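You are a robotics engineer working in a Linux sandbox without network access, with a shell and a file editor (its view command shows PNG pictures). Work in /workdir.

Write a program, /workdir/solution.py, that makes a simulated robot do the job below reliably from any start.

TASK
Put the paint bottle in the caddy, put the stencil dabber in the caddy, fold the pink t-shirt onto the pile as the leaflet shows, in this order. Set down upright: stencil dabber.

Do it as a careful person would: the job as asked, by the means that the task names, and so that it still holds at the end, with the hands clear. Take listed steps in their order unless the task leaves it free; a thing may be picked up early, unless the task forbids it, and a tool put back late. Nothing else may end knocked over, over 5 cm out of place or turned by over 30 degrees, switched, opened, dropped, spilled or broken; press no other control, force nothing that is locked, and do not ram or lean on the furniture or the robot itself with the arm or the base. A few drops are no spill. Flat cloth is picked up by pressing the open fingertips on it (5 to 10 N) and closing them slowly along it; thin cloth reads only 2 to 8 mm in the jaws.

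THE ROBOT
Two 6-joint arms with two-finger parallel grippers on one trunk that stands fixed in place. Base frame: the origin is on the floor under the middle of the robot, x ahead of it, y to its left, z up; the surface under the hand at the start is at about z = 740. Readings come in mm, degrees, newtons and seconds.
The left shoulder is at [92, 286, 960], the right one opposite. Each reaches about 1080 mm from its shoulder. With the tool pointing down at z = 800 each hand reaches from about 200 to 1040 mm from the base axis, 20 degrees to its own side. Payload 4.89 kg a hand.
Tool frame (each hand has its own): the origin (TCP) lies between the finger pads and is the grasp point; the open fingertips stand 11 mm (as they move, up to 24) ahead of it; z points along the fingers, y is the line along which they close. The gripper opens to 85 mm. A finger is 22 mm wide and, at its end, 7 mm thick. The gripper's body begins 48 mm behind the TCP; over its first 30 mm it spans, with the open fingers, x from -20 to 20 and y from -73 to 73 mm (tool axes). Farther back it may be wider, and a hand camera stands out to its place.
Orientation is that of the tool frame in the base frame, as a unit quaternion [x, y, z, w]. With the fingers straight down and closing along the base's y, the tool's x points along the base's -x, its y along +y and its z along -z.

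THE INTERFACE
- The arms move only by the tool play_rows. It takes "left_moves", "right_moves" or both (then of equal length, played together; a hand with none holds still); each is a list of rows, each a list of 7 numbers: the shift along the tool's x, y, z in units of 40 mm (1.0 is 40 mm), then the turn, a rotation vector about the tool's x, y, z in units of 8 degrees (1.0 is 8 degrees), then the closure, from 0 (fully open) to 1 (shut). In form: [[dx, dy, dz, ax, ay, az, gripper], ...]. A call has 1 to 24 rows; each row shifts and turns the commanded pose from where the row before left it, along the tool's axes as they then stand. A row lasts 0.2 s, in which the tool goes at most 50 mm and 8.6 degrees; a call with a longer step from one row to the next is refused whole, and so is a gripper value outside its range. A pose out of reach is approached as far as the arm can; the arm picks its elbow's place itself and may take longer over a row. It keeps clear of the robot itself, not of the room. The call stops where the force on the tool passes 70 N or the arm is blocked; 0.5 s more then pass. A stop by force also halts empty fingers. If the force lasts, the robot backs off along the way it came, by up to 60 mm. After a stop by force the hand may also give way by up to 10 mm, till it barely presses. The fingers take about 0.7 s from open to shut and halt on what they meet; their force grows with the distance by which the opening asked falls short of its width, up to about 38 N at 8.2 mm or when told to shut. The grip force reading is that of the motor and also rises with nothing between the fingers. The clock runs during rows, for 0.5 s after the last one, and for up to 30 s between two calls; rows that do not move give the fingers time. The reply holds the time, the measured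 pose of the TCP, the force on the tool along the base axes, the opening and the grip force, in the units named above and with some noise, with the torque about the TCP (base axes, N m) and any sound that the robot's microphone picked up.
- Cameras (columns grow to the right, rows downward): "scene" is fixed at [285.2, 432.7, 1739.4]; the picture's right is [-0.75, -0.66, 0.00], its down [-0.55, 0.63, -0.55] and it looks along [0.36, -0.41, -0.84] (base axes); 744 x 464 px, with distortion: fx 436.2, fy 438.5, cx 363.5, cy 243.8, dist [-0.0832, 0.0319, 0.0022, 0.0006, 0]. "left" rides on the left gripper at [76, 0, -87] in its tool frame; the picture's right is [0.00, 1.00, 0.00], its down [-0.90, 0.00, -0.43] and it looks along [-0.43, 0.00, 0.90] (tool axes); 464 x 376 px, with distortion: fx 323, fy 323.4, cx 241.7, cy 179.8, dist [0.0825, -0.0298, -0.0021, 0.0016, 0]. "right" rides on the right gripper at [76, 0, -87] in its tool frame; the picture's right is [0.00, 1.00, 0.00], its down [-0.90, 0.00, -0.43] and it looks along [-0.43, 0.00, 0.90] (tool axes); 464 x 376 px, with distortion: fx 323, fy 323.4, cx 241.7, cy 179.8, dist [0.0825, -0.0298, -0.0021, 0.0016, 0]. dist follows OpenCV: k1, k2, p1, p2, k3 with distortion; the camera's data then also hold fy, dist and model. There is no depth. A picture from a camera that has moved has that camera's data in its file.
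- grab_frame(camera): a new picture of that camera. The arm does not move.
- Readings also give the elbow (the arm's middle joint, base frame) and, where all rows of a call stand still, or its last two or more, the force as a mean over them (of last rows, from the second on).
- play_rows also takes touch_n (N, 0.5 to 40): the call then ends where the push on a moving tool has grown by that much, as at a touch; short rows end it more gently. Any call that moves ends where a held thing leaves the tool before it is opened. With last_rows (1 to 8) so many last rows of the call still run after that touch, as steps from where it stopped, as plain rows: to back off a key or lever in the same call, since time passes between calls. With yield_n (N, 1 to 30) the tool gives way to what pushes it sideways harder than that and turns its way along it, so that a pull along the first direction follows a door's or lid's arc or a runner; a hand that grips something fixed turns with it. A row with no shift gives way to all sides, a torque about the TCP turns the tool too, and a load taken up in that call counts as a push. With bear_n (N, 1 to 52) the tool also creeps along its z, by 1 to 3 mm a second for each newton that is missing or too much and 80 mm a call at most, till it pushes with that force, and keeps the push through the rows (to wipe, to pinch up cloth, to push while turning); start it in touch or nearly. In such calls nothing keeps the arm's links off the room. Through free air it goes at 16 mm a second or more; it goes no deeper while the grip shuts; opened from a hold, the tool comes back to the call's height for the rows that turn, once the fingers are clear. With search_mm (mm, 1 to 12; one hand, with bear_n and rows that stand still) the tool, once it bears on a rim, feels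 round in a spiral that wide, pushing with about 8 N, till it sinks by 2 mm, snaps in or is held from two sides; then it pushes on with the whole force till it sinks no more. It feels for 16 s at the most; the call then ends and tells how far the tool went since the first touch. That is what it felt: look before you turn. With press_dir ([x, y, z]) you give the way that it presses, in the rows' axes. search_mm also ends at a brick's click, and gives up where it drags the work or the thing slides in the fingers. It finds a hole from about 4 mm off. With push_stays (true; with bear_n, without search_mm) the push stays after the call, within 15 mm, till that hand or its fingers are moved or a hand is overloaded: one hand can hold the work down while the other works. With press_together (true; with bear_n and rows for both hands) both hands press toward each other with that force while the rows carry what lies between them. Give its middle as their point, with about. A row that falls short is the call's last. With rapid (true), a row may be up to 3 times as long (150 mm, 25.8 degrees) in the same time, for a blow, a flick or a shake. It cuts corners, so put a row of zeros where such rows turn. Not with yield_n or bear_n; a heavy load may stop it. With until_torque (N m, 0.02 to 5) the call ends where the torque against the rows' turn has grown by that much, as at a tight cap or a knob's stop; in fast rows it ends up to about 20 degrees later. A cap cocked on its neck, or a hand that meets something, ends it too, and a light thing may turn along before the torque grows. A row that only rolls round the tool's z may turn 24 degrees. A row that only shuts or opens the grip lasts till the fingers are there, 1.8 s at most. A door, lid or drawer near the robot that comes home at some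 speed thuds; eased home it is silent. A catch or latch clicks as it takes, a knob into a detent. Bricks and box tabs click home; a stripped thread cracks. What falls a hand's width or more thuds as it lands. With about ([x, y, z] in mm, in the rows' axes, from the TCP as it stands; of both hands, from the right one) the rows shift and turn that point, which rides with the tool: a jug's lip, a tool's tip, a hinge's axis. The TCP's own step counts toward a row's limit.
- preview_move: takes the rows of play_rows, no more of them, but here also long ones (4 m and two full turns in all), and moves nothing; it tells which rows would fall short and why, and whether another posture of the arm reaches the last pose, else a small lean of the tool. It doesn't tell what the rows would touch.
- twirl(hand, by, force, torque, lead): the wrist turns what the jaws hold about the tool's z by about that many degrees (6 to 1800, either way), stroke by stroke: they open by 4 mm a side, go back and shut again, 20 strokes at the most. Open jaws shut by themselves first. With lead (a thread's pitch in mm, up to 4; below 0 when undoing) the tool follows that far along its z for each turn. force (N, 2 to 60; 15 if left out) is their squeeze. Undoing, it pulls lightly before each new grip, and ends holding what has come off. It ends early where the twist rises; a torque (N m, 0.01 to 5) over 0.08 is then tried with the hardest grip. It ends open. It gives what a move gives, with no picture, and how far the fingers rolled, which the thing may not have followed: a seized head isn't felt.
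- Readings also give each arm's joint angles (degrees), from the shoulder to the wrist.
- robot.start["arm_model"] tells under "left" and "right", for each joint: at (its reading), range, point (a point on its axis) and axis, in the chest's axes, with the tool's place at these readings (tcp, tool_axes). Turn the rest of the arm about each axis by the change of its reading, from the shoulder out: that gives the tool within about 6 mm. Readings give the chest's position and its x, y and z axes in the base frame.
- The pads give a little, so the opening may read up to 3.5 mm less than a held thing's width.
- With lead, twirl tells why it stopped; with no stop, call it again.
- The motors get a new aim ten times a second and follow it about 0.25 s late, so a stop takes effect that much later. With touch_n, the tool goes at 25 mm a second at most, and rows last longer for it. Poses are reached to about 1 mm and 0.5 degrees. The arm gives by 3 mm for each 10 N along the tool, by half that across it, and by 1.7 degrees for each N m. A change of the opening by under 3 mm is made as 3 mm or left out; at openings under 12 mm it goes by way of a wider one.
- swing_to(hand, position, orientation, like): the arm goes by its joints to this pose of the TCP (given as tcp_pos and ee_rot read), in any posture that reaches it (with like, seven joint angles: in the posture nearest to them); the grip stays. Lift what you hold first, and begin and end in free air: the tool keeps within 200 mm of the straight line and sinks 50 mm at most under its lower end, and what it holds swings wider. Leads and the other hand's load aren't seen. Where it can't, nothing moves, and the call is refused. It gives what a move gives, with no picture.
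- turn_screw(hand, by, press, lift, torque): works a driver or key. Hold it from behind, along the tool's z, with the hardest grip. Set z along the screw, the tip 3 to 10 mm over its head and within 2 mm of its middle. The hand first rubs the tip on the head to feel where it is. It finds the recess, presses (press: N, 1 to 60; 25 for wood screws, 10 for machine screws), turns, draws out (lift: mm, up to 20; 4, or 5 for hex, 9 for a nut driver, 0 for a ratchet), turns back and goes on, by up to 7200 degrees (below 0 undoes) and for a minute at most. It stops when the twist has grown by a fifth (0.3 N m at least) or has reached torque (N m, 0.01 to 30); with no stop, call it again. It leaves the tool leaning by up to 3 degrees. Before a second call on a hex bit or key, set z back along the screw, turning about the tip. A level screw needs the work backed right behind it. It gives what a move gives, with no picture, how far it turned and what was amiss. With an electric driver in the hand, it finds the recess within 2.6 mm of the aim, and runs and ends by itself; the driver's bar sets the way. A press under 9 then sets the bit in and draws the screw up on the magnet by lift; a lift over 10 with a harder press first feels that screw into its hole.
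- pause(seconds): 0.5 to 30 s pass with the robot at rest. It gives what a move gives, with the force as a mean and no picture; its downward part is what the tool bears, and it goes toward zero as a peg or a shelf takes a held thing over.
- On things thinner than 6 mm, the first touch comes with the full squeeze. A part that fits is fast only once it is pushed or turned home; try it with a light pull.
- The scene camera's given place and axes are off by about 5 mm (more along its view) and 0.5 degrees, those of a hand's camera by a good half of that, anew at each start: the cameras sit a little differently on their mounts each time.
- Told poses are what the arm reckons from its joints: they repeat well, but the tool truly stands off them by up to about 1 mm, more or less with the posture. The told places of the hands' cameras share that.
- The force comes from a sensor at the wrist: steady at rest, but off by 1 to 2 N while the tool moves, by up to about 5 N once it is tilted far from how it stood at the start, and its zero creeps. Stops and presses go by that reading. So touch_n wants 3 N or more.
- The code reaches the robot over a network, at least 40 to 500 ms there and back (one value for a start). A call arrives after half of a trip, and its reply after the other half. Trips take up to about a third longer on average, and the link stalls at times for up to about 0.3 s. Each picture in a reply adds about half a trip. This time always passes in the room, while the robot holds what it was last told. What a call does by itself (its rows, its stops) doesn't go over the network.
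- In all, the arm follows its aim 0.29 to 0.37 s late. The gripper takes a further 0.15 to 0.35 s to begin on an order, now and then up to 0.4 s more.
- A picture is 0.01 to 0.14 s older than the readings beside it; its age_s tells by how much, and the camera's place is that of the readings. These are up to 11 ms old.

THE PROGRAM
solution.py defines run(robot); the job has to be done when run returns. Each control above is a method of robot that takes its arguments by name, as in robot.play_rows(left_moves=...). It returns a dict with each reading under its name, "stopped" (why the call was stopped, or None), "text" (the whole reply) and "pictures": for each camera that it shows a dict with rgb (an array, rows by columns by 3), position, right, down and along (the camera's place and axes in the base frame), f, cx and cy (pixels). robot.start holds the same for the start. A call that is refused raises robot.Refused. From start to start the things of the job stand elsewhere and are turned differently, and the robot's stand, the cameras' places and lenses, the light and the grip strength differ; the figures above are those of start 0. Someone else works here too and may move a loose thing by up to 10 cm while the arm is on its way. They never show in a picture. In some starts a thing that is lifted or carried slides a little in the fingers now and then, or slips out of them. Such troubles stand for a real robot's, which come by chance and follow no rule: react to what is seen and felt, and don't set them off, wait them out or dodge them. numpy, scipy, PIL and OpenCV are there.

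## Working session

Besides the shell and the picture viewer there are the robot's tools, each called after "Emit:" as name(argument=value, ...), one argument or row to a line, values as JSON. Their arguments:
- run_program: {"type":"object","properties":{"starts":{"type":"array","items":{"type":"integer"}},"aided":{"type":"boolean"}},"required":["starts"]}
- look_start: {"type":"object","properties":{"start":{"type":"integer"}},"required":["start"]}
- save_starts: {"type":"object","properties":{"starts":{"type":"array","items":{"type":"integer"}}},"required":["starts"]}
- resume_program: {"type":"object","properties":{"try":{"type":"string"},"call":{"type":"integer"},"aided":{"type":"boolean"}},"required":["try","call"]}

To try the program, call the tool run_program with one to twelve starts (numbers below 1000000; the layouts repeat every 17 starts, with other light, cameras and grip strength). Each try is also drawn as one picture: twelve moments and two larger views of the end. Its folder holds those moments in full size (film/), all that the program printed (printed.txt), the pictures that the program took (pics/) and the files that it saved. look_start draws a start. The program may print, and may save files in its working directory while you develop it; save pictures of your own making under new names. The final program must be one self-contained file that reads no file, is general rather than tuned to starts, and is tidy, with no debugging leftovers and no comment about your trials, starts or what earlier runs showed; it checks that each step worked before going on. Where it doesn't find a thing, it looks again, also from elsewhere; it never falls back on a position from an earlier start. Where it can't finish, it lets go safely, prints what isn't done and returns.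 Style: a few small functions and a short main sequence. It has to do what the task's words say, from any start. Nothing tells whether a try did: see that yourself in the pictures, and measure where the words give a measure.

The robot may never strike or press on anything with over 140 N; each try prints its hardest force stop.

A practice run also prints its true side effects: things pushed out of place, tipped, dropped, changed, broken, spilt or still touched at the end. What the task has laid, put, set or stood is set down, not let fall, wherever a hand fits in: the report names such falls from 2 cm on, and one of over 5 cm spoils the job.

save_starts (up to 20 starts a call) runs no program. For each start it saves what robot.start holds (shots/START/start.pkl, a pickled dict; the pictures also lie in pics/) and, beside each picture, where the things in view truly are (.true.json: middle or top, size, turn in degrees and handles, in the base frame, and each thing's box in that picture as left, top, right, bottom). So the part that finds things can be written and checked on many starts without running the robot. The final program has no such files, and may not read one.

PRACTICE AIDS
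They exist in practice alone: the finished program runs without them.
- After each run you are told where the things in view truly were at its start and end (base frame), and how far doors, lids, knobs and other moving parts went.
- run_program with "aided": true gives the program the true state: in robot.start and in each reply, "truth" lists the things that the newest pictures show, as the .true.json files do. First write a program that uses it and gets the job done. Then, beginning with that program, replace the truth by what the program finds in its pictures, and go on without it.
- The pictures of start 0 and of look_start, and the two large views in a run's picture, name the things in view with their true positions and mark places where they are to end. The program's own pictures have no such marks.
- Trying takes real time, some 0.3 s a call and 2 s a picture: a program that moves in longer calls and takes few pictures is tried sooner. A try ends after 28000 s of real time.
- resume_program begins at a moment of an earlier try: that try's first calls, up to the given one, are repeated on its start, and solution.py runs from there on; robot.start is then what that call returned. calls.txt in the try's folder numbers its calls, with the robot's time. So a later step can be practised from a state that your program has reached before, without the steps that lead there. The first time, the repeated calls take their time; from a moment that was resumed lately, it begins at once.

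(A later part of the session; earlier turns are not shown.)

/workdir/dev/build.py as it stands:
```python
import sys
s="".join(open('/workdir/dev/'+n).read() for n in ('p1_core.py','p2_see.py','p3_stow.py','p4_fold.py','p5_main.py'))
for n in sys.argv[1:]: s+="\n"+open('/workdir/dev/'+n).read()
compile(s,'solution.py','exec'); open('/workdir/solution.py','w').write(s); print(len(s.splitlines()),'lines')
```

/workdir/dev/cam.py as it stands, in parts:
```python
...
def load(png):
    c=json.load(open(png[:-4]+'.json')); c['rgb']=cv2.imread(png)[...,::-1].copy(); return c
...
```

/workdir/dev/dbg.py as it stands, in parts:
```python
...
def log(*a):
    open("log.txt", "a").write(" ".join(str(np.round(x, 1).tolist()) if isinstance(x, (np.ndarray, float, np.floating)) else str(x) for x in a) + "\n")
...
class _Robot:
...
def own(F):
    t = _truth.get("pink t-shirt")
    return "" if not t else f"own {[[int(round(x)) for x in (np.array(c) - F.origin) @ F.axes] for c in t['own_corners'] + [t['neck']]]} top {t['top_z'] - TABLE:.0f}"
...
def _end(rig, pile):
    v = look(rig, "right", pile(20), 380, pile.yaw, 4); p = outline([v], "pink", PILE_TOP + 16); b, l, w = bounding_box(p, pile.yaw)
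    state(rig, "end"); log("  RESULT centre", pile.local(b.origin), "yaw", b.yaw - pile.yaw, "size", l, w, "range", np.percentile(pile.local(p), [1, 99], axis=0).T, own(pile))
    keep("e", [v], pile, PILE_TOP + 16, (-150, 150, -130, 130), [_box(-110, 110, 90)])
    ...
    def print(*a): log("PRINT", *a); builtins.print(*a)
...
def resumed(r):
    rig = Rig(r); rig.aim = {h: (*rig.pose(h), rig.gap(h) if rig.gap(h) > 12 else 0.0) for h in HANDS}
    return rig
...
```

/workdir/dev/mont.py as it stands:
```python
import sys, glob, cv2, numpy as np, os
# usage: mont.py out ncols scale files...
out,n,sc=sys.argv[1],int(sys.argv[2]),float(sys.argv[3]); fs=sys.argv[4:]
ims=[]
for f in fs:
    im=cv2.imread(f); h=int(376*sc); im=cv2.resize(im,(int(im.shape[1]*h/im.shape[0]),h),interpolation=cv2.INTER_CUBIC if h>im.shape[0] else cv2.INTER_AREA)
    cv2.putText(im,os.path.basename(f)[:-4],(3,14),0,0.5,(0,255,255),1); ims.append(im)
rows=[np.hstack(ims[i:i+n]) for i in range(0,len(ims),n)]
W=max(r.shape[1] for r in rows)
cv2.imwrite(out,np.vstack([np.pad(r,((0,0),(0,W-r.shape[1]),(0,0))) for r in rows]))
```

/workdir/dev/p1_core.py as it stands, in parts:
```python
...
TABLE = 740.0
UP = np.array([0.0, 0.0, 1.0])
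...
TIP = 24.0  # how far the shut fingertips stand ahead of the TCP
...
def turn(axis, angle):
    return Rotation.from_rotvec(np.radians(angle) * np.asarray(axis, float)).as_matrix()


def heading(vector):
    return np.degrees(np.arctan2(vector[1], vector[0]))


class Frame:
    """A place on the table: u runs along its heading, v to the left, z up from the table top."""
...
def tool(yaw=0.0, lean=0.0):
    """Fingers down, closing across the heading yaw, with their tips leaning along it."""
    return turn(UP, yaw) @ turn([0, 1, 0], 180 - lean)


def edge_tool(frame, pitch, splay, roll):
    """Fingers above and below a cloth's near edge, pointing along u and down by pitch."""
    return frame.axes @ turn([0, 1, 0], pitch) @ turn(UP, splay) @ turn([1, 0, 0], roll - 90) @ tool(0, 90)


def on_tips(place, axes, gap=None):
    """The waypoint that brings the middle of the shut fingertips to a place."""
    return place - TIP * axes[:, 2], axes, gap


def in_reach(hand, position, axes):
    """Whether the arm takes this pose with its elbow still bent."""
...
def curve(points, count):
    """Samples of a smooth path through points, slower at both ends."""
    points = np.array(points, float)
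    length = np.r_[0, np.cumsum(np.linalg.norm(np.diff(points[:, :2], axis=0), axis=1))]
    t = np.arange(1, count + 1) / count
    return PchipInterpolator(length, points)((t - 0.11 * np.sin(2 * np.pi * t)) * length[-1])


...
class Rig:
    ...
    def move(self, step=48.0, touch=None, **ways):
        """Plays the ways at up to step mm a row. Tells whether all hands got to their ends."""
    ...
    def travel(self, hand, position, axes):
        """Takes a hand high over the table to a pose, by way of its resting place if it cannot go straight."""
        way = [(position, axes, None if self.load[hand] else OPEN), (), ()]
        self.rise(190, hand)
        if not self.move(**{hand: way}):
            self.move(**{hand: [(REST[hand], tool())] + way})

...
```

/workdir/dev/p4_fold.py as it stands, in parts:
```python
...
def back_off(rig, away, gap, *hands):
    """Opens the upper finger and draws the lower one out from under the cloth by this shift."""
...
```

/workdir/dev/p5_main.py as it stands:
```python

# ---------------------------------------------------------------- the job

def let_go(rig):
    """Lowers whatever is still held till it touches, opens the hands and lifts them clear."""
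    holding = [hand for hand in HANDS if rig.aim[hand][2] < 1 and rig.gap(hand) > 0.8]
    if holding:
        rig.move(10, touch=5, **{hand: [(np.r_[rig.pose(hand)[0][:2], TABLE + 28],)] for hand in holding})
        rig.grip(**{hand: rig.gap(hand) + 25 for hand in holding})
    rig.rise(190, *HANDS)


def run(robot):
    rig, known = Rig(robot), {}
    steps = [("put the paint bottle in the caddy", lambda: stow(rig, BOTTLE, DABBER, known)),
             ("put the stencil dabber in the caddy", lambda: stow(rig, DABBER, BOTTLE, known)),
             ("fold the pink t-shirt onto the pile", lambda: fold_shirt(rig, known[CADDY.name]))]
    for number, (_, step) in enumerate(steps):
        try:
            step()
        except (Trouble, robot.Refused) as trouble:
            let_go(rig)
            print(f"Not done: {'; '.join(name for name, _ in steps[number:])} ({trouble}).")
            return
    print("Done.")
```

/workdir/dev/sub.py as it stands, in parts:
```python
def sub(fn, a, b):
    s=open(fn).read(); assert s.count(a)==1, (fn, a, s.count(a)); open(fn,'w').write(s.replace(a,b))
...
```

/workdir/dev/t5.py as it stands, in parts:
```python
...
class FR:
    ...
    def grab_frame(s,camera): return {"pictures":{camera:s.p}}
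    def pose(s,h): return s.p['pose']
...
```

View /tmp/m.png

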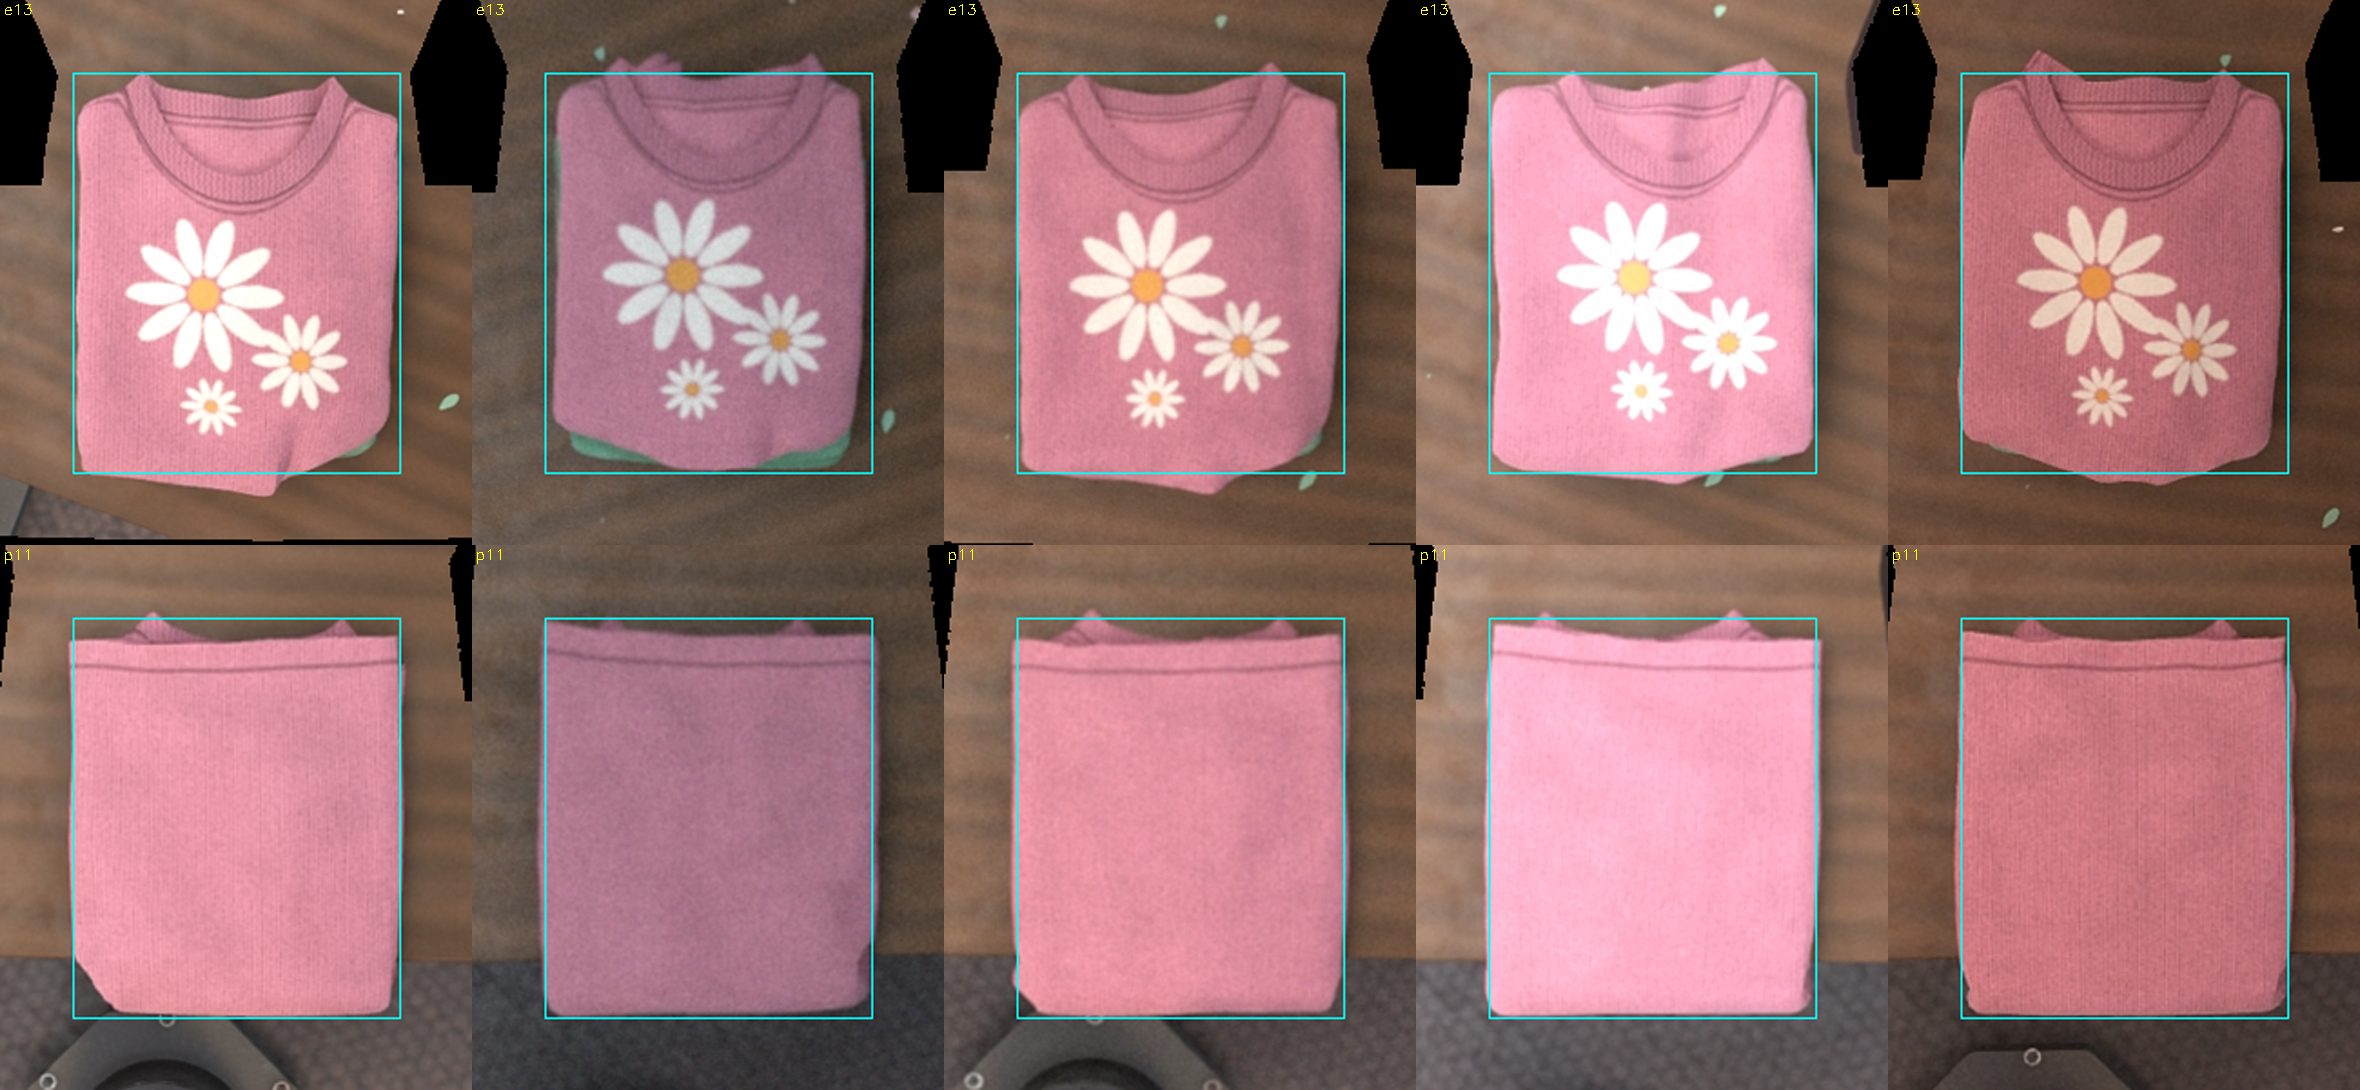

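```bash
cd /workdir; for s in 1 3 5 6 7 8 9 11 13 15; do echo "== $s"; (grep "  cloth" runs/044_start$s/log.txt | tail -1; grep -e "H lift" -e "H spun" -e "take_end" runs/044_start$s/log.txt | tail -3; grep RESULT runs/044_start$s/log.txt | tail -1 | sed 's/.*own/end/') | sed -e 's/, /,/g' -e 's/.*size/size/' -e 's/c[0-9]* t=.*gap=/gap /' | cut -c1-140; done; python3 - <<'E'
import pickle
s=pickle.load(open('/workdir/runs/044_start3/store.pkl','rb'))
for t in s[-1]['truth']:
    if 'shirt' in t['name']: print(t)
E
python3 dev/mont.py /tmp/m.png 6 1.2 runs/044_start{1,6}/{t08,p09,p10}.png runs/044_start{3,7}/{t08,p09,p10}.png
```

```text
== 1
size 222.4 185.6 own [[211,-22,5],[210,25,4],[125,-53,14],[122,59,8],[211,-6,2]] top 30
[take_end (46,-11) hang 28] gap 4.7
    H lift own [[145,-15,94],[121,21,96],[114,-43,175],[113,55,180],[123,2,91]] top 311
    H spun own [[153,18,91],[143,-31,80],[164,49,178],[168,-53,180],[175,1,94]] top 312
end [[97,33,51],[106,-46,43],[15,57,51],[6,-63,53],[99,-1,51]] top 72
== 3
size 219.6 189.8 own [[209,-25,5],[215,26,4],[117,-61,16],[119,61,8],[210,2,2]] top 30
[take_end (42,3) hang 31] gap 4.9
    H lift own [[169,-43,59],[143,8,92],[101,-48,182],[102,47,181],[136,-6,93]] top 308
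    H spun own [[132,31,50],[171,-10,86],[180,53,182],[175,-51,179],[168,11,95]] top 306
end [[133,34,31],[107,-32,58],[13,61,51],[15,-63,55],[107,-4,57]] top 73
== 5
size 218.2 185.7 own [[211,-26,4],[211,26,5],[119,-61,13],[118,53,12],[208,-4,2]] top 28
[take_end (42,3) hang 29] gap 4.6
    H lift own [[129,-22,90],[127,20,96],[105,-51,181],[108,52,181],[133,2,94]] top 309
    H spun own [[144,23,89],[167,-17,95],[182,49,182],[179,-48,177],[155,2,95]] top 309
end [[104,36,47],[96,-32,51],[12,65,52],[19,-60,62],[103,4,46]] top 71
== 6
size 224.0 188.0 own [[212,-22,4],[207,25,4],[126,-49,15],[124,56,6],[212,-2,2]] top 27
[take_end (46,-11) hang 31] gap 4.4
    H lift own [[144,-21,92],[120,19,100],[119,-43,178],[114,52,177],[118,1,90]] top 313
    H spun own [[146,22,88],[174,-23,97],[159,47,179],[167,-48,176],[185,0,93]] top 313
end [[98,36,46],[94,-41,52],[14,53,51],[15,-59,55],[102,2,47]] top 73
== 7
size 221.6 188.4 own [[207,-25,5],[211,19,5],[124,-56,15],[120,52,11],[210,2,2]] top 29
[take_end (42,3) hang 29] gap 4.3
    H lift own [[131,-23,91],[130,17,89],[110,-50,177],[105,50,182],[116,3,91]] top 309
    H spun own [[157,20,87],[106,-37,65],[169,50,176],[166,-55,182],[189,-2,96]] top 310
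end [[104,36,51],[103,-32,43],[24,55,52],[16,-56,57],[105,-8,55]] top 71
== 8
size 224.3 186.9 own [[207,-27,5],[210,20,4],[120,-57,16],[128,61,8],[212,8,2]] top 28
[take_end (42,3) hang 29] gap 4.4
    H lift own [[129,-26,97],[143,18,87],[108,-52,180],[102,47,172],[136,4,88]] top 311
    H spun own [[161,30,93],[122,-42,67],[175,56,180],[173,-55,172],[160,-2,90]] top 310
end [[98,46,50],[122,-62,46],[15,61,53],[23,-59,59],[106,-8,52]] top 71
== 9
size 221.9 186.6 own [[206,-23,4],[210,27,4],[126,-60,13],[119,61,9],[211,4,2]] top 25
[take_end (46,-11) hang 29] gap 4.9
    H lift own [[128,-35,83],[121,25,95],[105,-45,175],[113,62,184],[109,9,91]] top 314
    H spun own [[120,79,73],[172,-18,95],[169,53,176],[171,-55,179],[187,0,93]] top 313
end [[113,68,48],[95,-39,57],[16,59,57],[12,-66,55],[102,-8,49]] top 70
== 11
size 223.0 191.3 own [[209,-27,5],[210,19,4],[124,-54,14],[120,61,7],[211,0,2]] top 26
[take_end (42,3) hang 31] gap 3.9
    H lift own [[130,-37,95],[146,5,95],[105,-48,177],[99,41,180],[143,-8,95]] top 312
    H spun own [[162,28,90],[149,-14,88],[187,37,176],[177,-52,181],[149,7,94]] top 310
end [[98,58,50],[106,-38,49],[17,51,63],[15,-65,59],[104,-2,52]] top 74
== 13
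size 219.8 187.5 own [[209,-23,5],[209,21,4],[123,-55,14],[123,47,10],[210,-1,2]] top 26
[take_end (46,-11) hang 30] gap 4.4
    H lift own [[134,-37,82],[129,19,99],[107,-43,181],[112,47,182],[124,6,93]] top 312
    H spun own [[135,45,66],[179,-17,100],[164,51,183],[176,-41,181],[189,6,98]] top 312
end [[128,49,47],[93,-37,56],[16,59,52],[15,-54,59],[106,-5,63]] top 73
== 15
size 221.0 188.6 own [[212,-26,5],[207,25,4],[127,-53,14],[120,56,10],[209,-1,2]] top 27
[take_end (42,3) hang 30] gap 3.9
    H lift own [[121,-26,89],[146,11,100],[109,-50,176],[105,45,180],[130,-4,91]] top 311
    H spun own [[164,22,85],[147,-22,92],[169,51,174],[179,-48,179],[167,0,92]] top 311
end [[105,51,49],[102,-40,48],[18,62,57],[22,-56,55],[103,6,46]] top 70
{'name': 'pink t-shirt', 'centre': [818.0, -626.0, 795.0], 'corners': [[941.0, -586.0, 792.0], [775.0, -520.0, 795.0], [709.0, -668.0, 783.0], [886.0, -742.0, 791.0]], 'top_z': 813.0, 'own_corners': [[956.0, -643.0, 771.0], [908.0, -696.0, 798.0], [853.0, -575.0, 791.0], [811.0, -692.0, 795.0]], 'lies_open': 0.25, 'neck': [918.0, -670.0, 797.0]}
{'name': 'folded green t-shirt', 'centre': [823.0, -629.0, 771.0], 'size': [189.0, 229.0, 21.0], 'yaw': -111.0, 'tilt': 0, 'foot_top_z': [761.0, 782.0]}
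```

View /tmp/m.png

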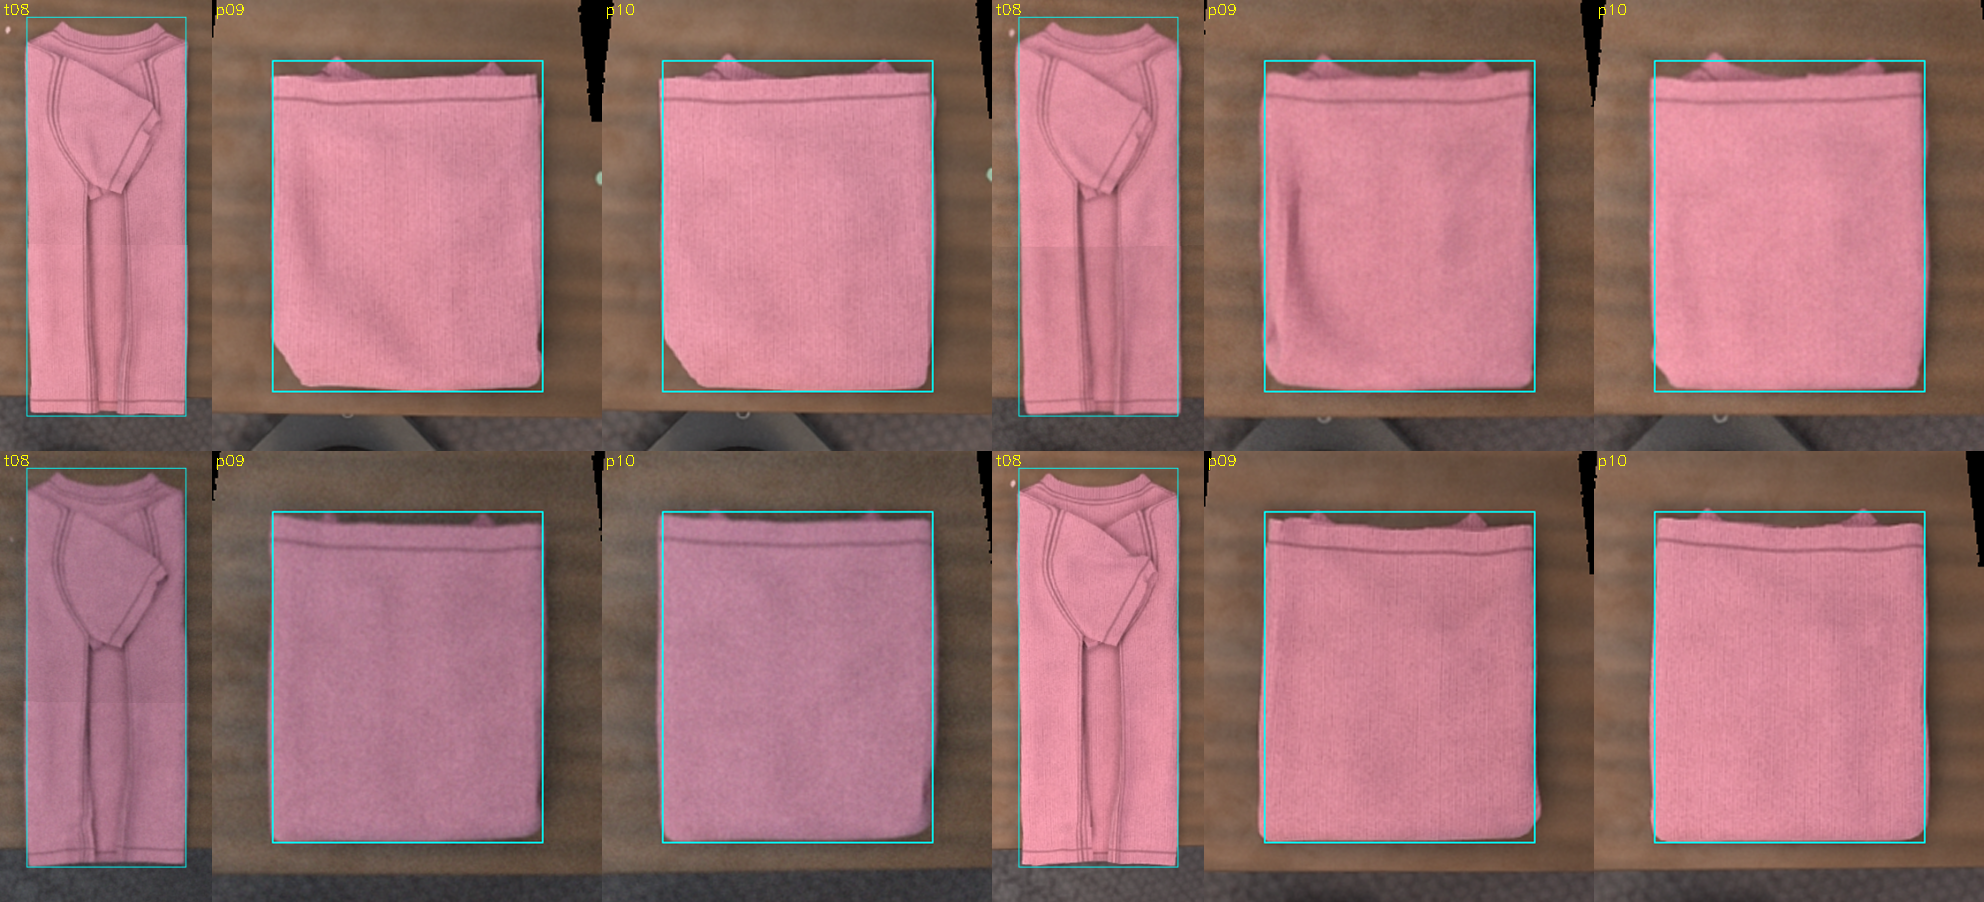

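```bash
cd /workdir
cat dev/mkres.py dev/res.py dev/v7.py dev/sub.py; for s in 3 13 8; do echo == $s; tail -14 runs/044_start$s/log.txt | cut -c1-170 | sed 's/, /,/g'; done; sed -n 218,240p runs/044_start3/calls.txt; nproc
```

```text
"""mkres.py run_dir : writes res.py with the site, pile and packet of that try just after the hem fold; prints the call numbers"""
import sys,re,ast
L=open(f'/workdir/runs/{sys.argv[1]}/log.txt').read().splitlines()
g=lambda k,L=L:[l for l in L if l.startswith(k)]
def fr(l): m=re.search(r'(\[[^\]]*\]) (-?[\d.]+)',l); return f"Frame({m[1]}, {m[2]})"
i=[k for k,l in enumerate(L) if l.startswith('[hem]')][0]
trim=re.search(r'trim (\[[^\]]*\])',g('  frame')[0])[1]
cad=re.search(r'(\[[^\]]*\])',g('  find caddy')[-1])[1]
open('/workdir/dev/res.py','w').write(f"R_EDGE, R_PILE, R_PACKET, R_TRIM, R_CADDY = {fr(g('  edge')[0])}, {fr(g('  pile')[0])}, {fr(g('  cloth',L[i:])[0])}, np.array({trim}), Frame({cad})\n")
print([l[:24] for l in L[i:] if l.startswith('[')])
R_EDGE, R_PILE, R_PACKET, R_TRIM, R_CADDY = Frame([399.0, -148.6], -0.1), Frame([671.8, -561.1], 6.6), Frame([416.1, -146.1], 0.1), np.array([-1.26, 1.09, -0.7, -0.44, -0.09, -0.2]), Frame([609.5, 180.9])
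def variant(r):
    rig = resumed(r); rig.trim["right"] = R_TRIM
    site = Site(R_EDGE, np.vstack([border(R_CADDY, 70, 45), border(R_PILE, 115, 95)]))
    pile = turn_over(rig, R_PACKET, site, R_PILE)
    smooth(rig, pile); check_on_pile(rig, pile)
def sub(fn, a, b):
    s=open(fn).read(); assert s.count(a)==1, (fn, a, s.count(a)); open(fn,'w').write(s.replace(a,b))
def cut(fn, a, z, b):
    """replace from the start of a up to (not including) z"""
    s=open(fn).read(); assert s.count(a)==1, (fn, a, s.count(a)); i=s.index(a); j=s.index(z,i+1) if z else len(s); open(fn,'w').write(s[:i]+b+s[j:])
== 3
  cloth [519.1,-132.1] -1.1 size 219.6 189.8 own [[209,-25,5],[215,26,4],[117,-61,16],[119,61,8],[210,2,2]] top 30
  pile [819.4,-627.9] -20.7 err [-3.6,1.1] -111.0
[take_end (42,3) hang 31] c227 t=356 real=870 | l [421,379,1062] F=-0.4 gap=85.3 | r [532,-134,767] F=0.5 gap=4.9
    H lift own [[169,-43,59],[143,8,92],[101,-48,182],[102,47,181],[136,-6,93]] top 308
    H spun own [[132,31,50],[171,-10,86],[180,53,182],[175,-51,179],[168,11,95]] top 306
[back_off] c233 t=378 real=1112 | l [421,379,1062] F=0.0 gap=85.3 | r [742,-597,812] F=-1.0 gap=4.3
  tilt 40.0
[turned] c235 t=382 real=1137 | l [421,379,1062] F=-0.3 gap=85.3 | r [715,-587,930] F=-1.9 gap=26.5
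[end] c237 t=385 real=1140 | l [421,379,1062] F=-0.2 gap=85.3 | r [813,-625,1017] F=-0.3 gap=85.3
  RESULT centre [8.8,0.9] yaw -1.5 size 221.8 169.2 range [[-101.6,119.2],[-82.9,85.9]] own [[133,33,31],[108,-30,60],[12,60,54],[16,-59,56],[106,-3,58]
[pat] c243 t=407 real=1297 | l [420,380,1062] F=0.2 gap=85.3 | r [710,-646,929] F=-0.6 gap=29.7
[end] c245 t=409 real=1300 | l [421,380,1062] F=0.0 gap=85.3 | r [813,-625,1018] F=0.1 gap=85.3
  RESULT centre [5.9,-0.7] yaw -0.9 size 229.8 172.5 range [[-109.0,120.1],[-86.8,86.3]] own [[133,34,31],[107,-32,58],[13,61,51],[15,-63,55],[107,-4,57
PRINT Done.
== 13
  cloth [417.5,-150.8] -0.9 size 219.8 187.5 own [[209,-23,5],[209,21,4],[123,-55,14],[123,47,10],[210,-1,2]] top 26
  pile [744.2,-562.6] 4.3 err [-2.8,-0.6] -86.0
[take_end (46,-11) hang 30] c238 t=463 real=1039 | l [420,380,1060] F=0.2 gap=85.2 | r [432,-146,767] F=4.2 gap=4.4
    H lift own [[134,-37,82],[129,19,99],[107,-43,181],[112,47,182],[124,6,93]] top 312
    H spun own [[135,45,66],[179,-17,100],[164,51,183],[176,-41,181],[189,6,98]] top 312
[back_off] c244 t=487 real=1275 | l [420,380,1060] F=-0.1 gap=85.2 | r [661,-574,812] F=1.9 gap=3.6
  tilt 39.2
[turned] c246 t=491 real=1306 | l [420,380,1060] F=0.0 gap=85.2 | r [632,-575,930] F=0.3 gap=25.6
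[end] c248 t=496 real=1311 | l [420,380,1060] F=0.2 gap=85.2 | r [776,-559,1012] F=0.9 gap=84.8
  RESULT centre [5.5,4.8] yaw -1.2 size 230.6 176.7 range [[-110.3,119.6],[-83.1,92.7]] own [[127,48,49],[96,-31,61],[15,60,53],[18,-50,65],[107,-2,63]]
[pat] c254 t=521 real=1447 | l [420,380,1060] F=0.0 gap=85.2 | r [653,-626,930] F=-0.1 gap=30.4
[end] c256 t=523 real=1449 | l [420,380,1060] F=0.8 gap=85.2 | r [777,-560,1012] F=-0.1 gap=85.2
  RESULT centre [2.7,2.3] yaw -0.7 size 236.4 177.4 range [[-115.6,120.3],[-86.6,91.5]] own [[128,49,47],[93,-37,56],[16,59,52],[15,-54,59],[106,-5,63]]
PRINT Done.
== 8
  cloth [521.6,-111.8] 0.3 size 224.3 186.9 own [[207,-27,5],[210,20,4],[120,-57,16],[128,61,8],[212,8,2]] top 28
  pile [807.5,-581.2] 18.2 err [-2.5,-1.2] -72.0
[take_end (42,3) hang 29] c225 t=367 real=872 | l [421,380,1061] F=0.4 gap=85.2 | r [533,-113,767] F=-1.6 gap=4.4
    H lift own [[129,-26,97],[143,18,87],[108,-52,180],[102,47,172],[136,4,88]] top 311
    H spun own [[161,30,93],[122,-42,67],[175,56,180],[173,-55,172],[160,-2,90]] top 310
[back_off] c231 t=389 real=1076 | l [421,380,1061] F=1.3 gap=85.2 | r [723,-608,812] F=-2.1 gap=4.0
  tilt 40.1
[turned] c233 t=393 real=1102 | l [421,380,1061] F=0.3 gap=85.2 | r [695,-617,930] F=-3.1 gap=26.0
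[end] c235 t=397 real=1105 | l [421,380,1061] F=0.7 gap=85.2 | r [820,-576,1015] F=-0.1 gap=85.2
  RESULT centre [3.1,-1.7] yaw -1.6 size 237.0 179.7 range [[-115.5,118.6],[-90.2,90.4]] own [[98,43,55],[122,-61,49],[14,61,54],[23,-57,59],[106,-13,56
[pat] c241 t=419 real=1256 | l [421,380,1060] F=0.2 gap=85.2 | r [734,-664,929] F=-0.7 gap=30.0
[end] c243 t=421 real=1259 | l [421,380,1060] F=0.6 gap=85.2 | r [820,-577,1015] F=-0.5 gap=85.2
  RESULT centre [0.9,-0.8] yaw 0.2 size 234.1 180.7 range [[-116.1,117.1],[-90.7,89.6]] own [[98,46,50],[122,-62,46],[15,61,53],[23,-59,59],[106,-8,52]]
PRINT Done.
218 341.6 s play_rows
219 341.7 s grab_frame
220 343.4 s play_rows
221 343.5 s grab_frame
222 347.1 s play_rows
223 347.1 s preview_move
224 349.2 s play_rows
225 350.7 s play_rows
226 353.6 s play_rows
227 355.7 s play_rows
228 360.4 s play_rows
229 365.5 s play_rows
230 371.0 s play_rows
231 371.1 s preview_move
232 376.1 s play_rows
233 377.8 s play_rows
234 380.5 s play_rows
235 381.6 s play_rows
236 385.3 s play_rows
237 385.4 s grab_frame
238 387.1 s play_rows
239 392.1 s play_rows
240 396.8 s play_rows
2
```

```bash
cd /workdir/dev; cat > v10.py <<'E'
PILES = [Frame([819.4,-627.9], -20.7), Frame([744.2,-562.6], 4.3), Frame([807.5,-581.2], 18.2)]
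TRIMS = TRIMS_HERE
PLAN = [(-18, 0, 0), (12, 0, 0), (-3, 0, 0), (12, 0, 0), (-3, 0, 0), (12, 0, 0)]
def variant(r):
    rig = resumed(r); pos, axes = rig.pose("right")
    k = int(np.argmin([np.linalg.norm(p(-80)[:2] - pos[:2]) for p in PILES])); pile = PILES[k]; rig.trim["right"] = np.array(TRIMS[k])
    rig.robot.grab_frame(camera="scene"); log("start", own(pile))
    for du, dv, dz in PLAN:
        rig.move(5, right=[(pos + pile.axes @ [du, dv, dz],), ()]); log("  at", du, dv, dz, own(pile))
    back_off(rig, pile(-36, 0, 26) - pile(), 26, "right")
    _end(rig, pile)
E
T=$(for s in 3 13 8; do grep -o 'trim \[[^]]*\]' ../runs/044_start$s/log.txt | head -1 | sed 's/trim //'; done | paste -sd,); sed -i "s/TRIMS_HERE/[$T]/" v10.py; head -2 v10.py; python3 build.py dbg.py v10.py
```

```text
PILES = [Frame([819.4,-627.9], -20.7), Frame([744.2,-562.6], 4.3), Frame([807.5,-581.2], 18.2)]
TRIMS = [[2.02, 0.2, -0.38, -0.07, 0.16, 0.06],[0.43, -3.5, -2.84, -0.33, 0.03, -0.04],[-3.54, -1.57, -2.85, -0.13, -0.26, 0.19]]
1119 lines
```

Emit:
resume_program(
  try="044_start3",
  call=232,
  aided=true,
)

```text
start 3: the program ran to its end; ended at 395 s after 11 calls; force stops 0; side effects: none; picture: runs/045_start3/film.png
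truly, at the start (base frame, mm): paint bottle middle [621.0, 167.0, 782.0], turned -135.0 degrees; caddy top [819.0, 219.0, 744.0], turned -90.0 degrees; stencil dabber middle [619.0, 52.0, 768.0], turned 122.0 degrees; pink t-shirt middle [806.0, -191.0, 742.0], its own corners (two of the hem, then the upper outer ends) [[578.0, -362.0, 742.0], [571.0, -29.0, 742.0], [916.0, 64.0, 743.0], [926.0, -441.0, 743.0]], the middle of its top edge [1009.0, -187.0, 742.0], 100% lying open; caddy middle [819.0, 219.0, 757.0], turned -90.0 degrees
truly, at the end (base frame, mm): paint bottle middle [850.0, 219.0, 786.0], turned -125.0 degrees; caddy top [819.0, 219.0, 744.0], turned -90.0 degrees; stencil dabber middle [788.0, 218.0, 772.0], turned 139.0 degrees; pink t-shirt middle [805.0, -623.0, 798.0], its own corners (two of the hem, then the upper outer ends) [[948.0, -640.0, 779.0], [899.0, -689.0, 800.0], [838.0, -571.0, 794.0], [801.0, -687.0, 797.0]], the middle of its top edge [907.0, -664.0, 798.0], 25% lying open; folded green t-shirt middle [823.0, -629.0, 771.0], turned -111.0 degrees; folded green t-shirt middle [817.0, -633.0, 750.0], turned -114.0 degrees
```

```bash
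cd /workdir; d=$(ls -d runs/* | tail -1); echo $d; cat $d/log.txt | sed 's/, /,/g' | cut -c1-220
```

```text
runs/045_start3
start own [[122,-106,33],[63,-137,64],[41,-9,56],[-30,-103,56],[76,-116,61]] top 81
  at -18 0 0 own [[114,-98,41],[53,-129,64],[25,-1,55],[-40,-99,55],[65,-107,62]] top 81
  at 12 0 0 own [[114,-98,39],[53,-131,59],[33,0,53],[-37,-97,58],[70,-109,57]] top 84
  at -3 0 0 own [[114,-98,39],[53,-131,60],[33,-1,54],[-38,-99,57],[69,-110,57]] top 81
  at 12 0 0 own [[115,-100,39],[53,-131,59],[34,0,53],[-37,-97,58],[70,-109,57]] top 84
  at -3 0 0 own [[115,-99,39],[53,-132,60],[33,-1,54],[-38,-99,56],[69,-110,57]] top 80
  at 12 0 0 own [[115,-100,39],[54,-131,59],[35,-1,53],[-37,-97,58],[70,-110,57]] top 85
[back_off] c7 t=386 real=686 | l [421,379,1062] F=0.0 gap=85.3 | r [741,-590,814] F=-1.4 gap=4.3
  tilt 40.0
[end] c11 t=394 real=708 | l [421,379,1062] F=0.1 gap=85.3 | r [820,-577,1014] F=-1.1 gap=85.3
  RESULT centre [-10.0,-53.7] yaw -39.8 size 241.7 171.7 range [[-137.3,113.1],[-171.5,65.9]] own [[115,-100,39],[53,-131,60],[32,0,54],[-39,-98,57],[69,-110,58]] top 82
```

```bash
cd /workdir/dev; python3 - <<'E'
from sub import *
sub('v10.py',"np.linalg.norm(p(-80)[:2] - pos[:2]) for p in PILES","np.linalg.norm(p(-83)[:2] - pos[:2]) + 3 * abs(heading(axes[:, 2]) - p.yaw) for p in PILES")
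E
python3 build.py dbg.py v10.py
cat > R <<'E'
#!/bin/bash
# R : log + end picture of the newest run
cd /workdir; d=$(ls -d runs/* | tail -1); echo $d; sed -e 's/, /,/g' -e 's/ | l .*| r/ r/' $d/log.txt | cut -c1-200
python3 dev/mont.py /tmp/m.png ${1:-6} ${2:-1.3} $(ls -d runs/* | tail -${3:-1} | while read r; do ls $r/[ewfp][0-9]*.png 2>/dev/null; done)
E
chmod +x R
```

```text
1119 lines
```

Emit:
resume_program(
  try="044_start3",
  call=232,
  aided=true,
)

```text
start 3: the program ran to its end; ended at 394 s after 11 calls; force stops 0; side effects: none; picture: runs/046_start3/film.png
truly, at the start (base frame, mm): paint bottle middle [621.0, 167.0, 782.0], turned -135.0 degrees; caddy top [819.0, 219.0, 744.0], turned -90.0 degrees; stencil dabber middle [619.0, 52.0, 768.0], turned 122.0 degrees; pink t-shirt middle [806.0, -191.0, 742.0], its own corners (two of the hem, then the upper outer ends) [[578.0, -362.0, 742.0], [571.0, -29.0, 742.0], [916.0, 64.0, 743.0], [926.0, -441.0, 743.0]], the middle of its top edge [1009.0, -187.0, 742.0], 100% lying open; caddy middle [819.0, 219.0, 757.0], turned -90.0 degrees
truly, at the end (base frame, mm): paint bottle middle [850.0, 219.0, 786.0], turned -125.0 degrees; caddy top [819.0, 219.0, 744.0], turned -90.0 degrees; stencil dabber middle [788.0, 218.0, 772.0], turned 139.0 degrees; pink t-shirt middle [808.0, -623.0, 799.0], its own corners (two of the hem, then the upper outer ends) [[946.0, -641.0, 780.0], [896.0, -689.0, 799.0], [839.0, -569.0, 794.0], [802.0, -686.0, 796.0]], the middle of its top edge [906.0, -664.0, 796.0], 24% lying open; folded green t-shirt middle [823.0, -629.0, 771.0], turned -111.0 degrees; folded green t-shirt middle [817.0, -633.0, 750.0], turned -114.0 degrees
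```

```bash
/workdir/dev/R 2 1.5
```

```text
runs/046_start3
start own [[134,34,33],[107,-28,64],[10,58,56],[13,-59,56],[105,-3,61]] top 81
  at -18 0 0 own [[121,32,42],[89,-28,64],[-8,59,56],[-4,-58,56],[86,-3,61]] top 80
  at 12 0 0 own [[122,32,40],[93,-31,59],[-3,62,54],[3,-60,55],[93,-4,56]] top 86
  at -3 0 0 own [[122,32,41],[92,-30,59],[-4,61,54],[2,-60,56],[92,-3,57]] top 80
  at 12 0 0 own [[122,32,40],[94,-31,59],[-2,62,54],[4,-60,55],[94,-3,56]] top 86
  at -3 0 0 own [[122,32,40],[93,-30,59],[-3,62,54],[3,-60,56],[93,-4,57]] top 80
  at 12 0 0 own [[123,32,40],[94,-31,59],[-2,61,54],[4,-60,55],[94,-4,56]] top 85
[back_off] c7 t=386 real=82 r [741,-598,813] F=-1.1 gap=4.3
  tilt 40.0
[end] c11 t=394 real=98 r [813,-624,1018] F=0.0 gap=85.3
  RESULT centre [-0.1,-0.3] yaw -2.7 size 223.3 171.1 range [[-110.8,111.7],[-84.4,86.3]] own [[123,32,40],[93,-30,59],[-2,62,54],[4,-60,56],[94,-3,56]] top 88
```

View /tmp/m.png

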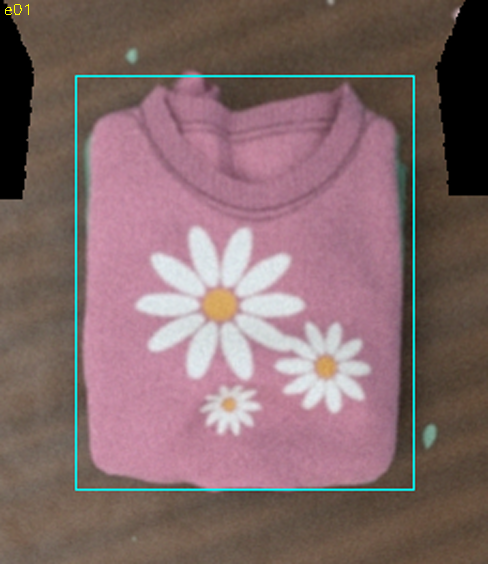

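```bash
cd /workdir; cat dev/v5.py; ls runs/03[78]_*/[wf][0-9]*.png runs/04[0-3]_*/[wf][0-9]*.png 2>/dev/null | head -40; ls runs/044_start3/film
```

```text
# witness the landing with the left camera
_must = Rig.must; _pile = [None]
_wrap("find_pile", lambda r, rig, *a: _pile.__setitem__(0, r))
def witness(rig, shots):
    v = rig.robot.grab_frame(camera="left")["pictures"]["left"]["rgb"]; shots.append(cv2.resize(v[::-1, ::-1, ::-1][10:230, 110:340], None, fx=2, fy=2, interpolation=cv2.INTER_CUBIC))
    t = _truth["pink t-shirt"]; log("    w", own(_pile[0]))
def must(s, what, step=48.0, **ways):
    if what == "the pile" and len(ways["right"]) > 10:
        way = ways["right"]; s.shots = []; pile = _pile[0]
        for d in range(430, 700, 20):
            eye = Frame(pile(30), pile.yaw - 90)(-d, 0, 170); axes = tool(pile.yaw - 90, 78 - 25.5); pos = eye - axes @ [76, 0, -87]
            if in_reach("left", pos, axes): break
        s.travel("left", pos, axes); witness(s, s.shots)
        n = len(way); cuts = [0] + [round(n * k) for k in (0.36, 0.5, 0.6, 0.7, 0.82, 1)]
        for a, b in zip(cuts, cuts[1:]):
            _must(s, what, step, right=way[a:b]); witness(s, s.shots)
    else: _must(s, what, step, **ways)
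Rig.must = must
def _after(r, rig, *a):
    witness(rig, rig.shots); cv2.imwrite("w.png", np.vstack([np.hstack(rig.shots[:4]), np.hstack(rig.shots[4:])])); rig.park("left")
_wrap("lay_on_pile", _after)
00_0s.png
01_24s.png
02_48s.png
03_66s.png
04_89s.png
05_113s.png
06_143s.png
07_178s.png
08_227s.png
09_269s.png
10_342s.png
11_410s.png
```

```bash
cd /workdir/dev; cat > wit.py <<'E'
CASES = {3: dict(packet=Frame([519.1,-132.1], -1.1), hang=31, pitch=42, splay=3, pile=Frame([819.4,-627.9], -20.7), trim=[2.02, 0.2, -0.38, -0.07, 0.16, 0.06], length=219.6),
         13: dict(packet=Frame([417.5,-150.8], -0.9), hang=30, pitch=46, splay=-11, pile=Frame([744.2,-562.6], 4.3), trim=[0.43, -3.5, -2.84, -0.33, 0.03, -0.04], length=219.8),
         8: dict(packet=Frame([521.6,-111.8], 0.3), hang=29, pitch=42, splay=3, pile=Frame([807.5,-581.2], 18.2), trim=[-3.54, -1.57, -2.85, -0.13, -0.26, 0.19], length=224.3)}
def case(r):
    rig = resumed(r); pos = rig.pose("right")[0]
    c = min(CASES.values(), key=lambda c: np.linalg.norm(c["packet"](13)[:2] - pos[:2])); rig.trim["right"] = np.array(c["trim"])
    rig.robot.grab_frame(camera="scene")
    return rig, Frame(c["packet"](c["hang"]), c["packet"].yaw), c["pile"], c["pitch"], c["splay"], c["hang"] + 2 - c["length"] / 2
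def aim_left(rig, target, yaw, dist=330, down=15):
    for d in range(dist, 800, 20):
        eye = Frame(target, yaw)(-d, 0, target[2] - TABLE + d * np.tan(np.radians(down))); axes = tool(yaw, 90 - down - 25.5); pos = eye - axes @ [76, 0, -87]
        if in_reach("left", pos, axes): break
    rig.travel("left", pos, axes)
_shots = []
def witness(rig, F, tag=""):
    v = rig.robot.grab_frame(camera="left")["pictures"]["left"]["rgb"][:, :, ::-1]
    _shots.append(np.ascontiguousarray(v[::-1, ::-1][30:376, 50:410] if FLIP else v[0:346, 50:410])); log("    w", tag, own(F))
    S = _shots + [_shots[0] * 0] * (-len(_shots) % 5)
    cv2.imwrite("w01.png", np.vstack([np.hstack(S[k:k + 5]) for k in range(0, len(S), 5)]))
FLIP = True
E
cat > v11.py <<'E'
def variant(r):
    rig, brink, pile, pitch, splay, end = case(r)
    def way(frame, count, roll, *points):
        return [on_tips(frame(u, 0, z), edge_tool(frame, tilt, -splay if roll else splay, roll)) for u, z, tilt in curve(points, count)]
    aim_left(rig, brink(120, 0, 130), -105)
    lift = way(brink, 20, 0, (-4, 6, pitch), (25, 110, max(pitch, 65)), (90, 215, 85), (120, 275, 90))
    for a, b in ((0, 8), (8, 10), (10, 12), (12, 14), (14, 16), (16, 20)):
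        rig.move(right=lift[a:b]); witness(rig, brink, np.round((lift[b-1][0] + TIP * lift[b-1][1][:, 2] - brink.origin) @ brink.axes))
    for k in range(4):
        rig.move(right=[(None, turn(UP, -30) @ rig.aim["right"][1]), ()]); witness(rig, brink, "spin")
E
python3 build.py dbg.py wit.py v11.py
```

```text
1139 lines
```

Emit:
resume_program(
  try="044_start3",
  call=227,
  aided=true,
)

```text
start 3: the program ran to its end; ended at 376 s after 22 calls; force stops 0; side effects: tee is still touched; picture: runs/047_start3/film.png
truly, at the start (base frame, mm): paint bottle middle [621.0, 167.0, 782.0], turned -135.0 degrees; caddy top [819.0, 219.0, 744.0], turned -90.0 degrees; stencil dabber middle [619.0, 52.0, 768.0], turned 122.0 degrees; pink t-shirt middle [806.0, -191.0, 742.0], its own corners (two of the hem, then the upper outer ends) [[578.0, -362.0, 742.0], [571.0, -29.0, 742.0], [916.0, 64.0, 743.0], [926.0, -441.0, 743.0]], the middle of its top edge [1009.0, -187.0, 742.0], 100% lying open; caddy middle [819.0, 219.0, 757.0], turned -90.0 degrees
truly, at the end (base frame, mm): pink t-shirt middle [671.0, -136.0, 939.0], its own corners (two of the hem, then the upper outer ends) [[616.0, -162.0, 799.0], [679.0, -158.0, 820.0], [636.0, -95.0, 923.0], [724.0, -147.0, 923.0]], the middle of its top edge [660.0, -140.0, 834.0], 10% lying open; caddy middle [819.0, 219.0, 757.0], turned -90.0 degrees
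```

```bash
/workdir/dev/R 1 1.0
```

```text
runs/047_start3
    w [22.0,0.0,103.0] own [[142,-27,4],[148,26,4],[58,-60,30],[58,60,22],[142,0,2]] top 133
    w [44.0,-0.0,146.0] own [[118,-28,4],[127,22,3],[51,-57,61],[54,57,55],[118,-1,2]] top 178
    w [72.0,0.0,187.0] own [[94,-24,4],[106,14,8],[57,-48,96],[60,47,93],[109,-3,8]] top 220
    w [94.0,-0.0,223.0] own [[156,-72,16],[120,10,41],[73,-48,130],[76,45,129],[114,-5,41]] top 256
    w [108.0,0.0,249.0] own [[158,-42,34],[131,9,65],[88,-50,157],[87,44,155],[124,-6,67]] top 283
    w [120.0,0.0,275.0] own [[170,-38,60],[142,9,91],[100,-50,184],[100,47,182],[135,-6,94]] top 309
    w spin own [[146,-53,58],[143,2,85],[80,-34,183],[127,51,182],[127,-10,94]] top 310
    w spin own [[120,-58,58],[141,-6,83],[68,-12,183],[151,42,183],[120,-12,94]] top 310
    w spin own [[92,-51,58],[138,-16,81],[71,15,183],[171,19,183],[115,-10,94]] top 310
    w spin own [[68,-28,58],[129,-23,80],[86,39,183],[174,-11,183],[110,-4,94]] top 310
```

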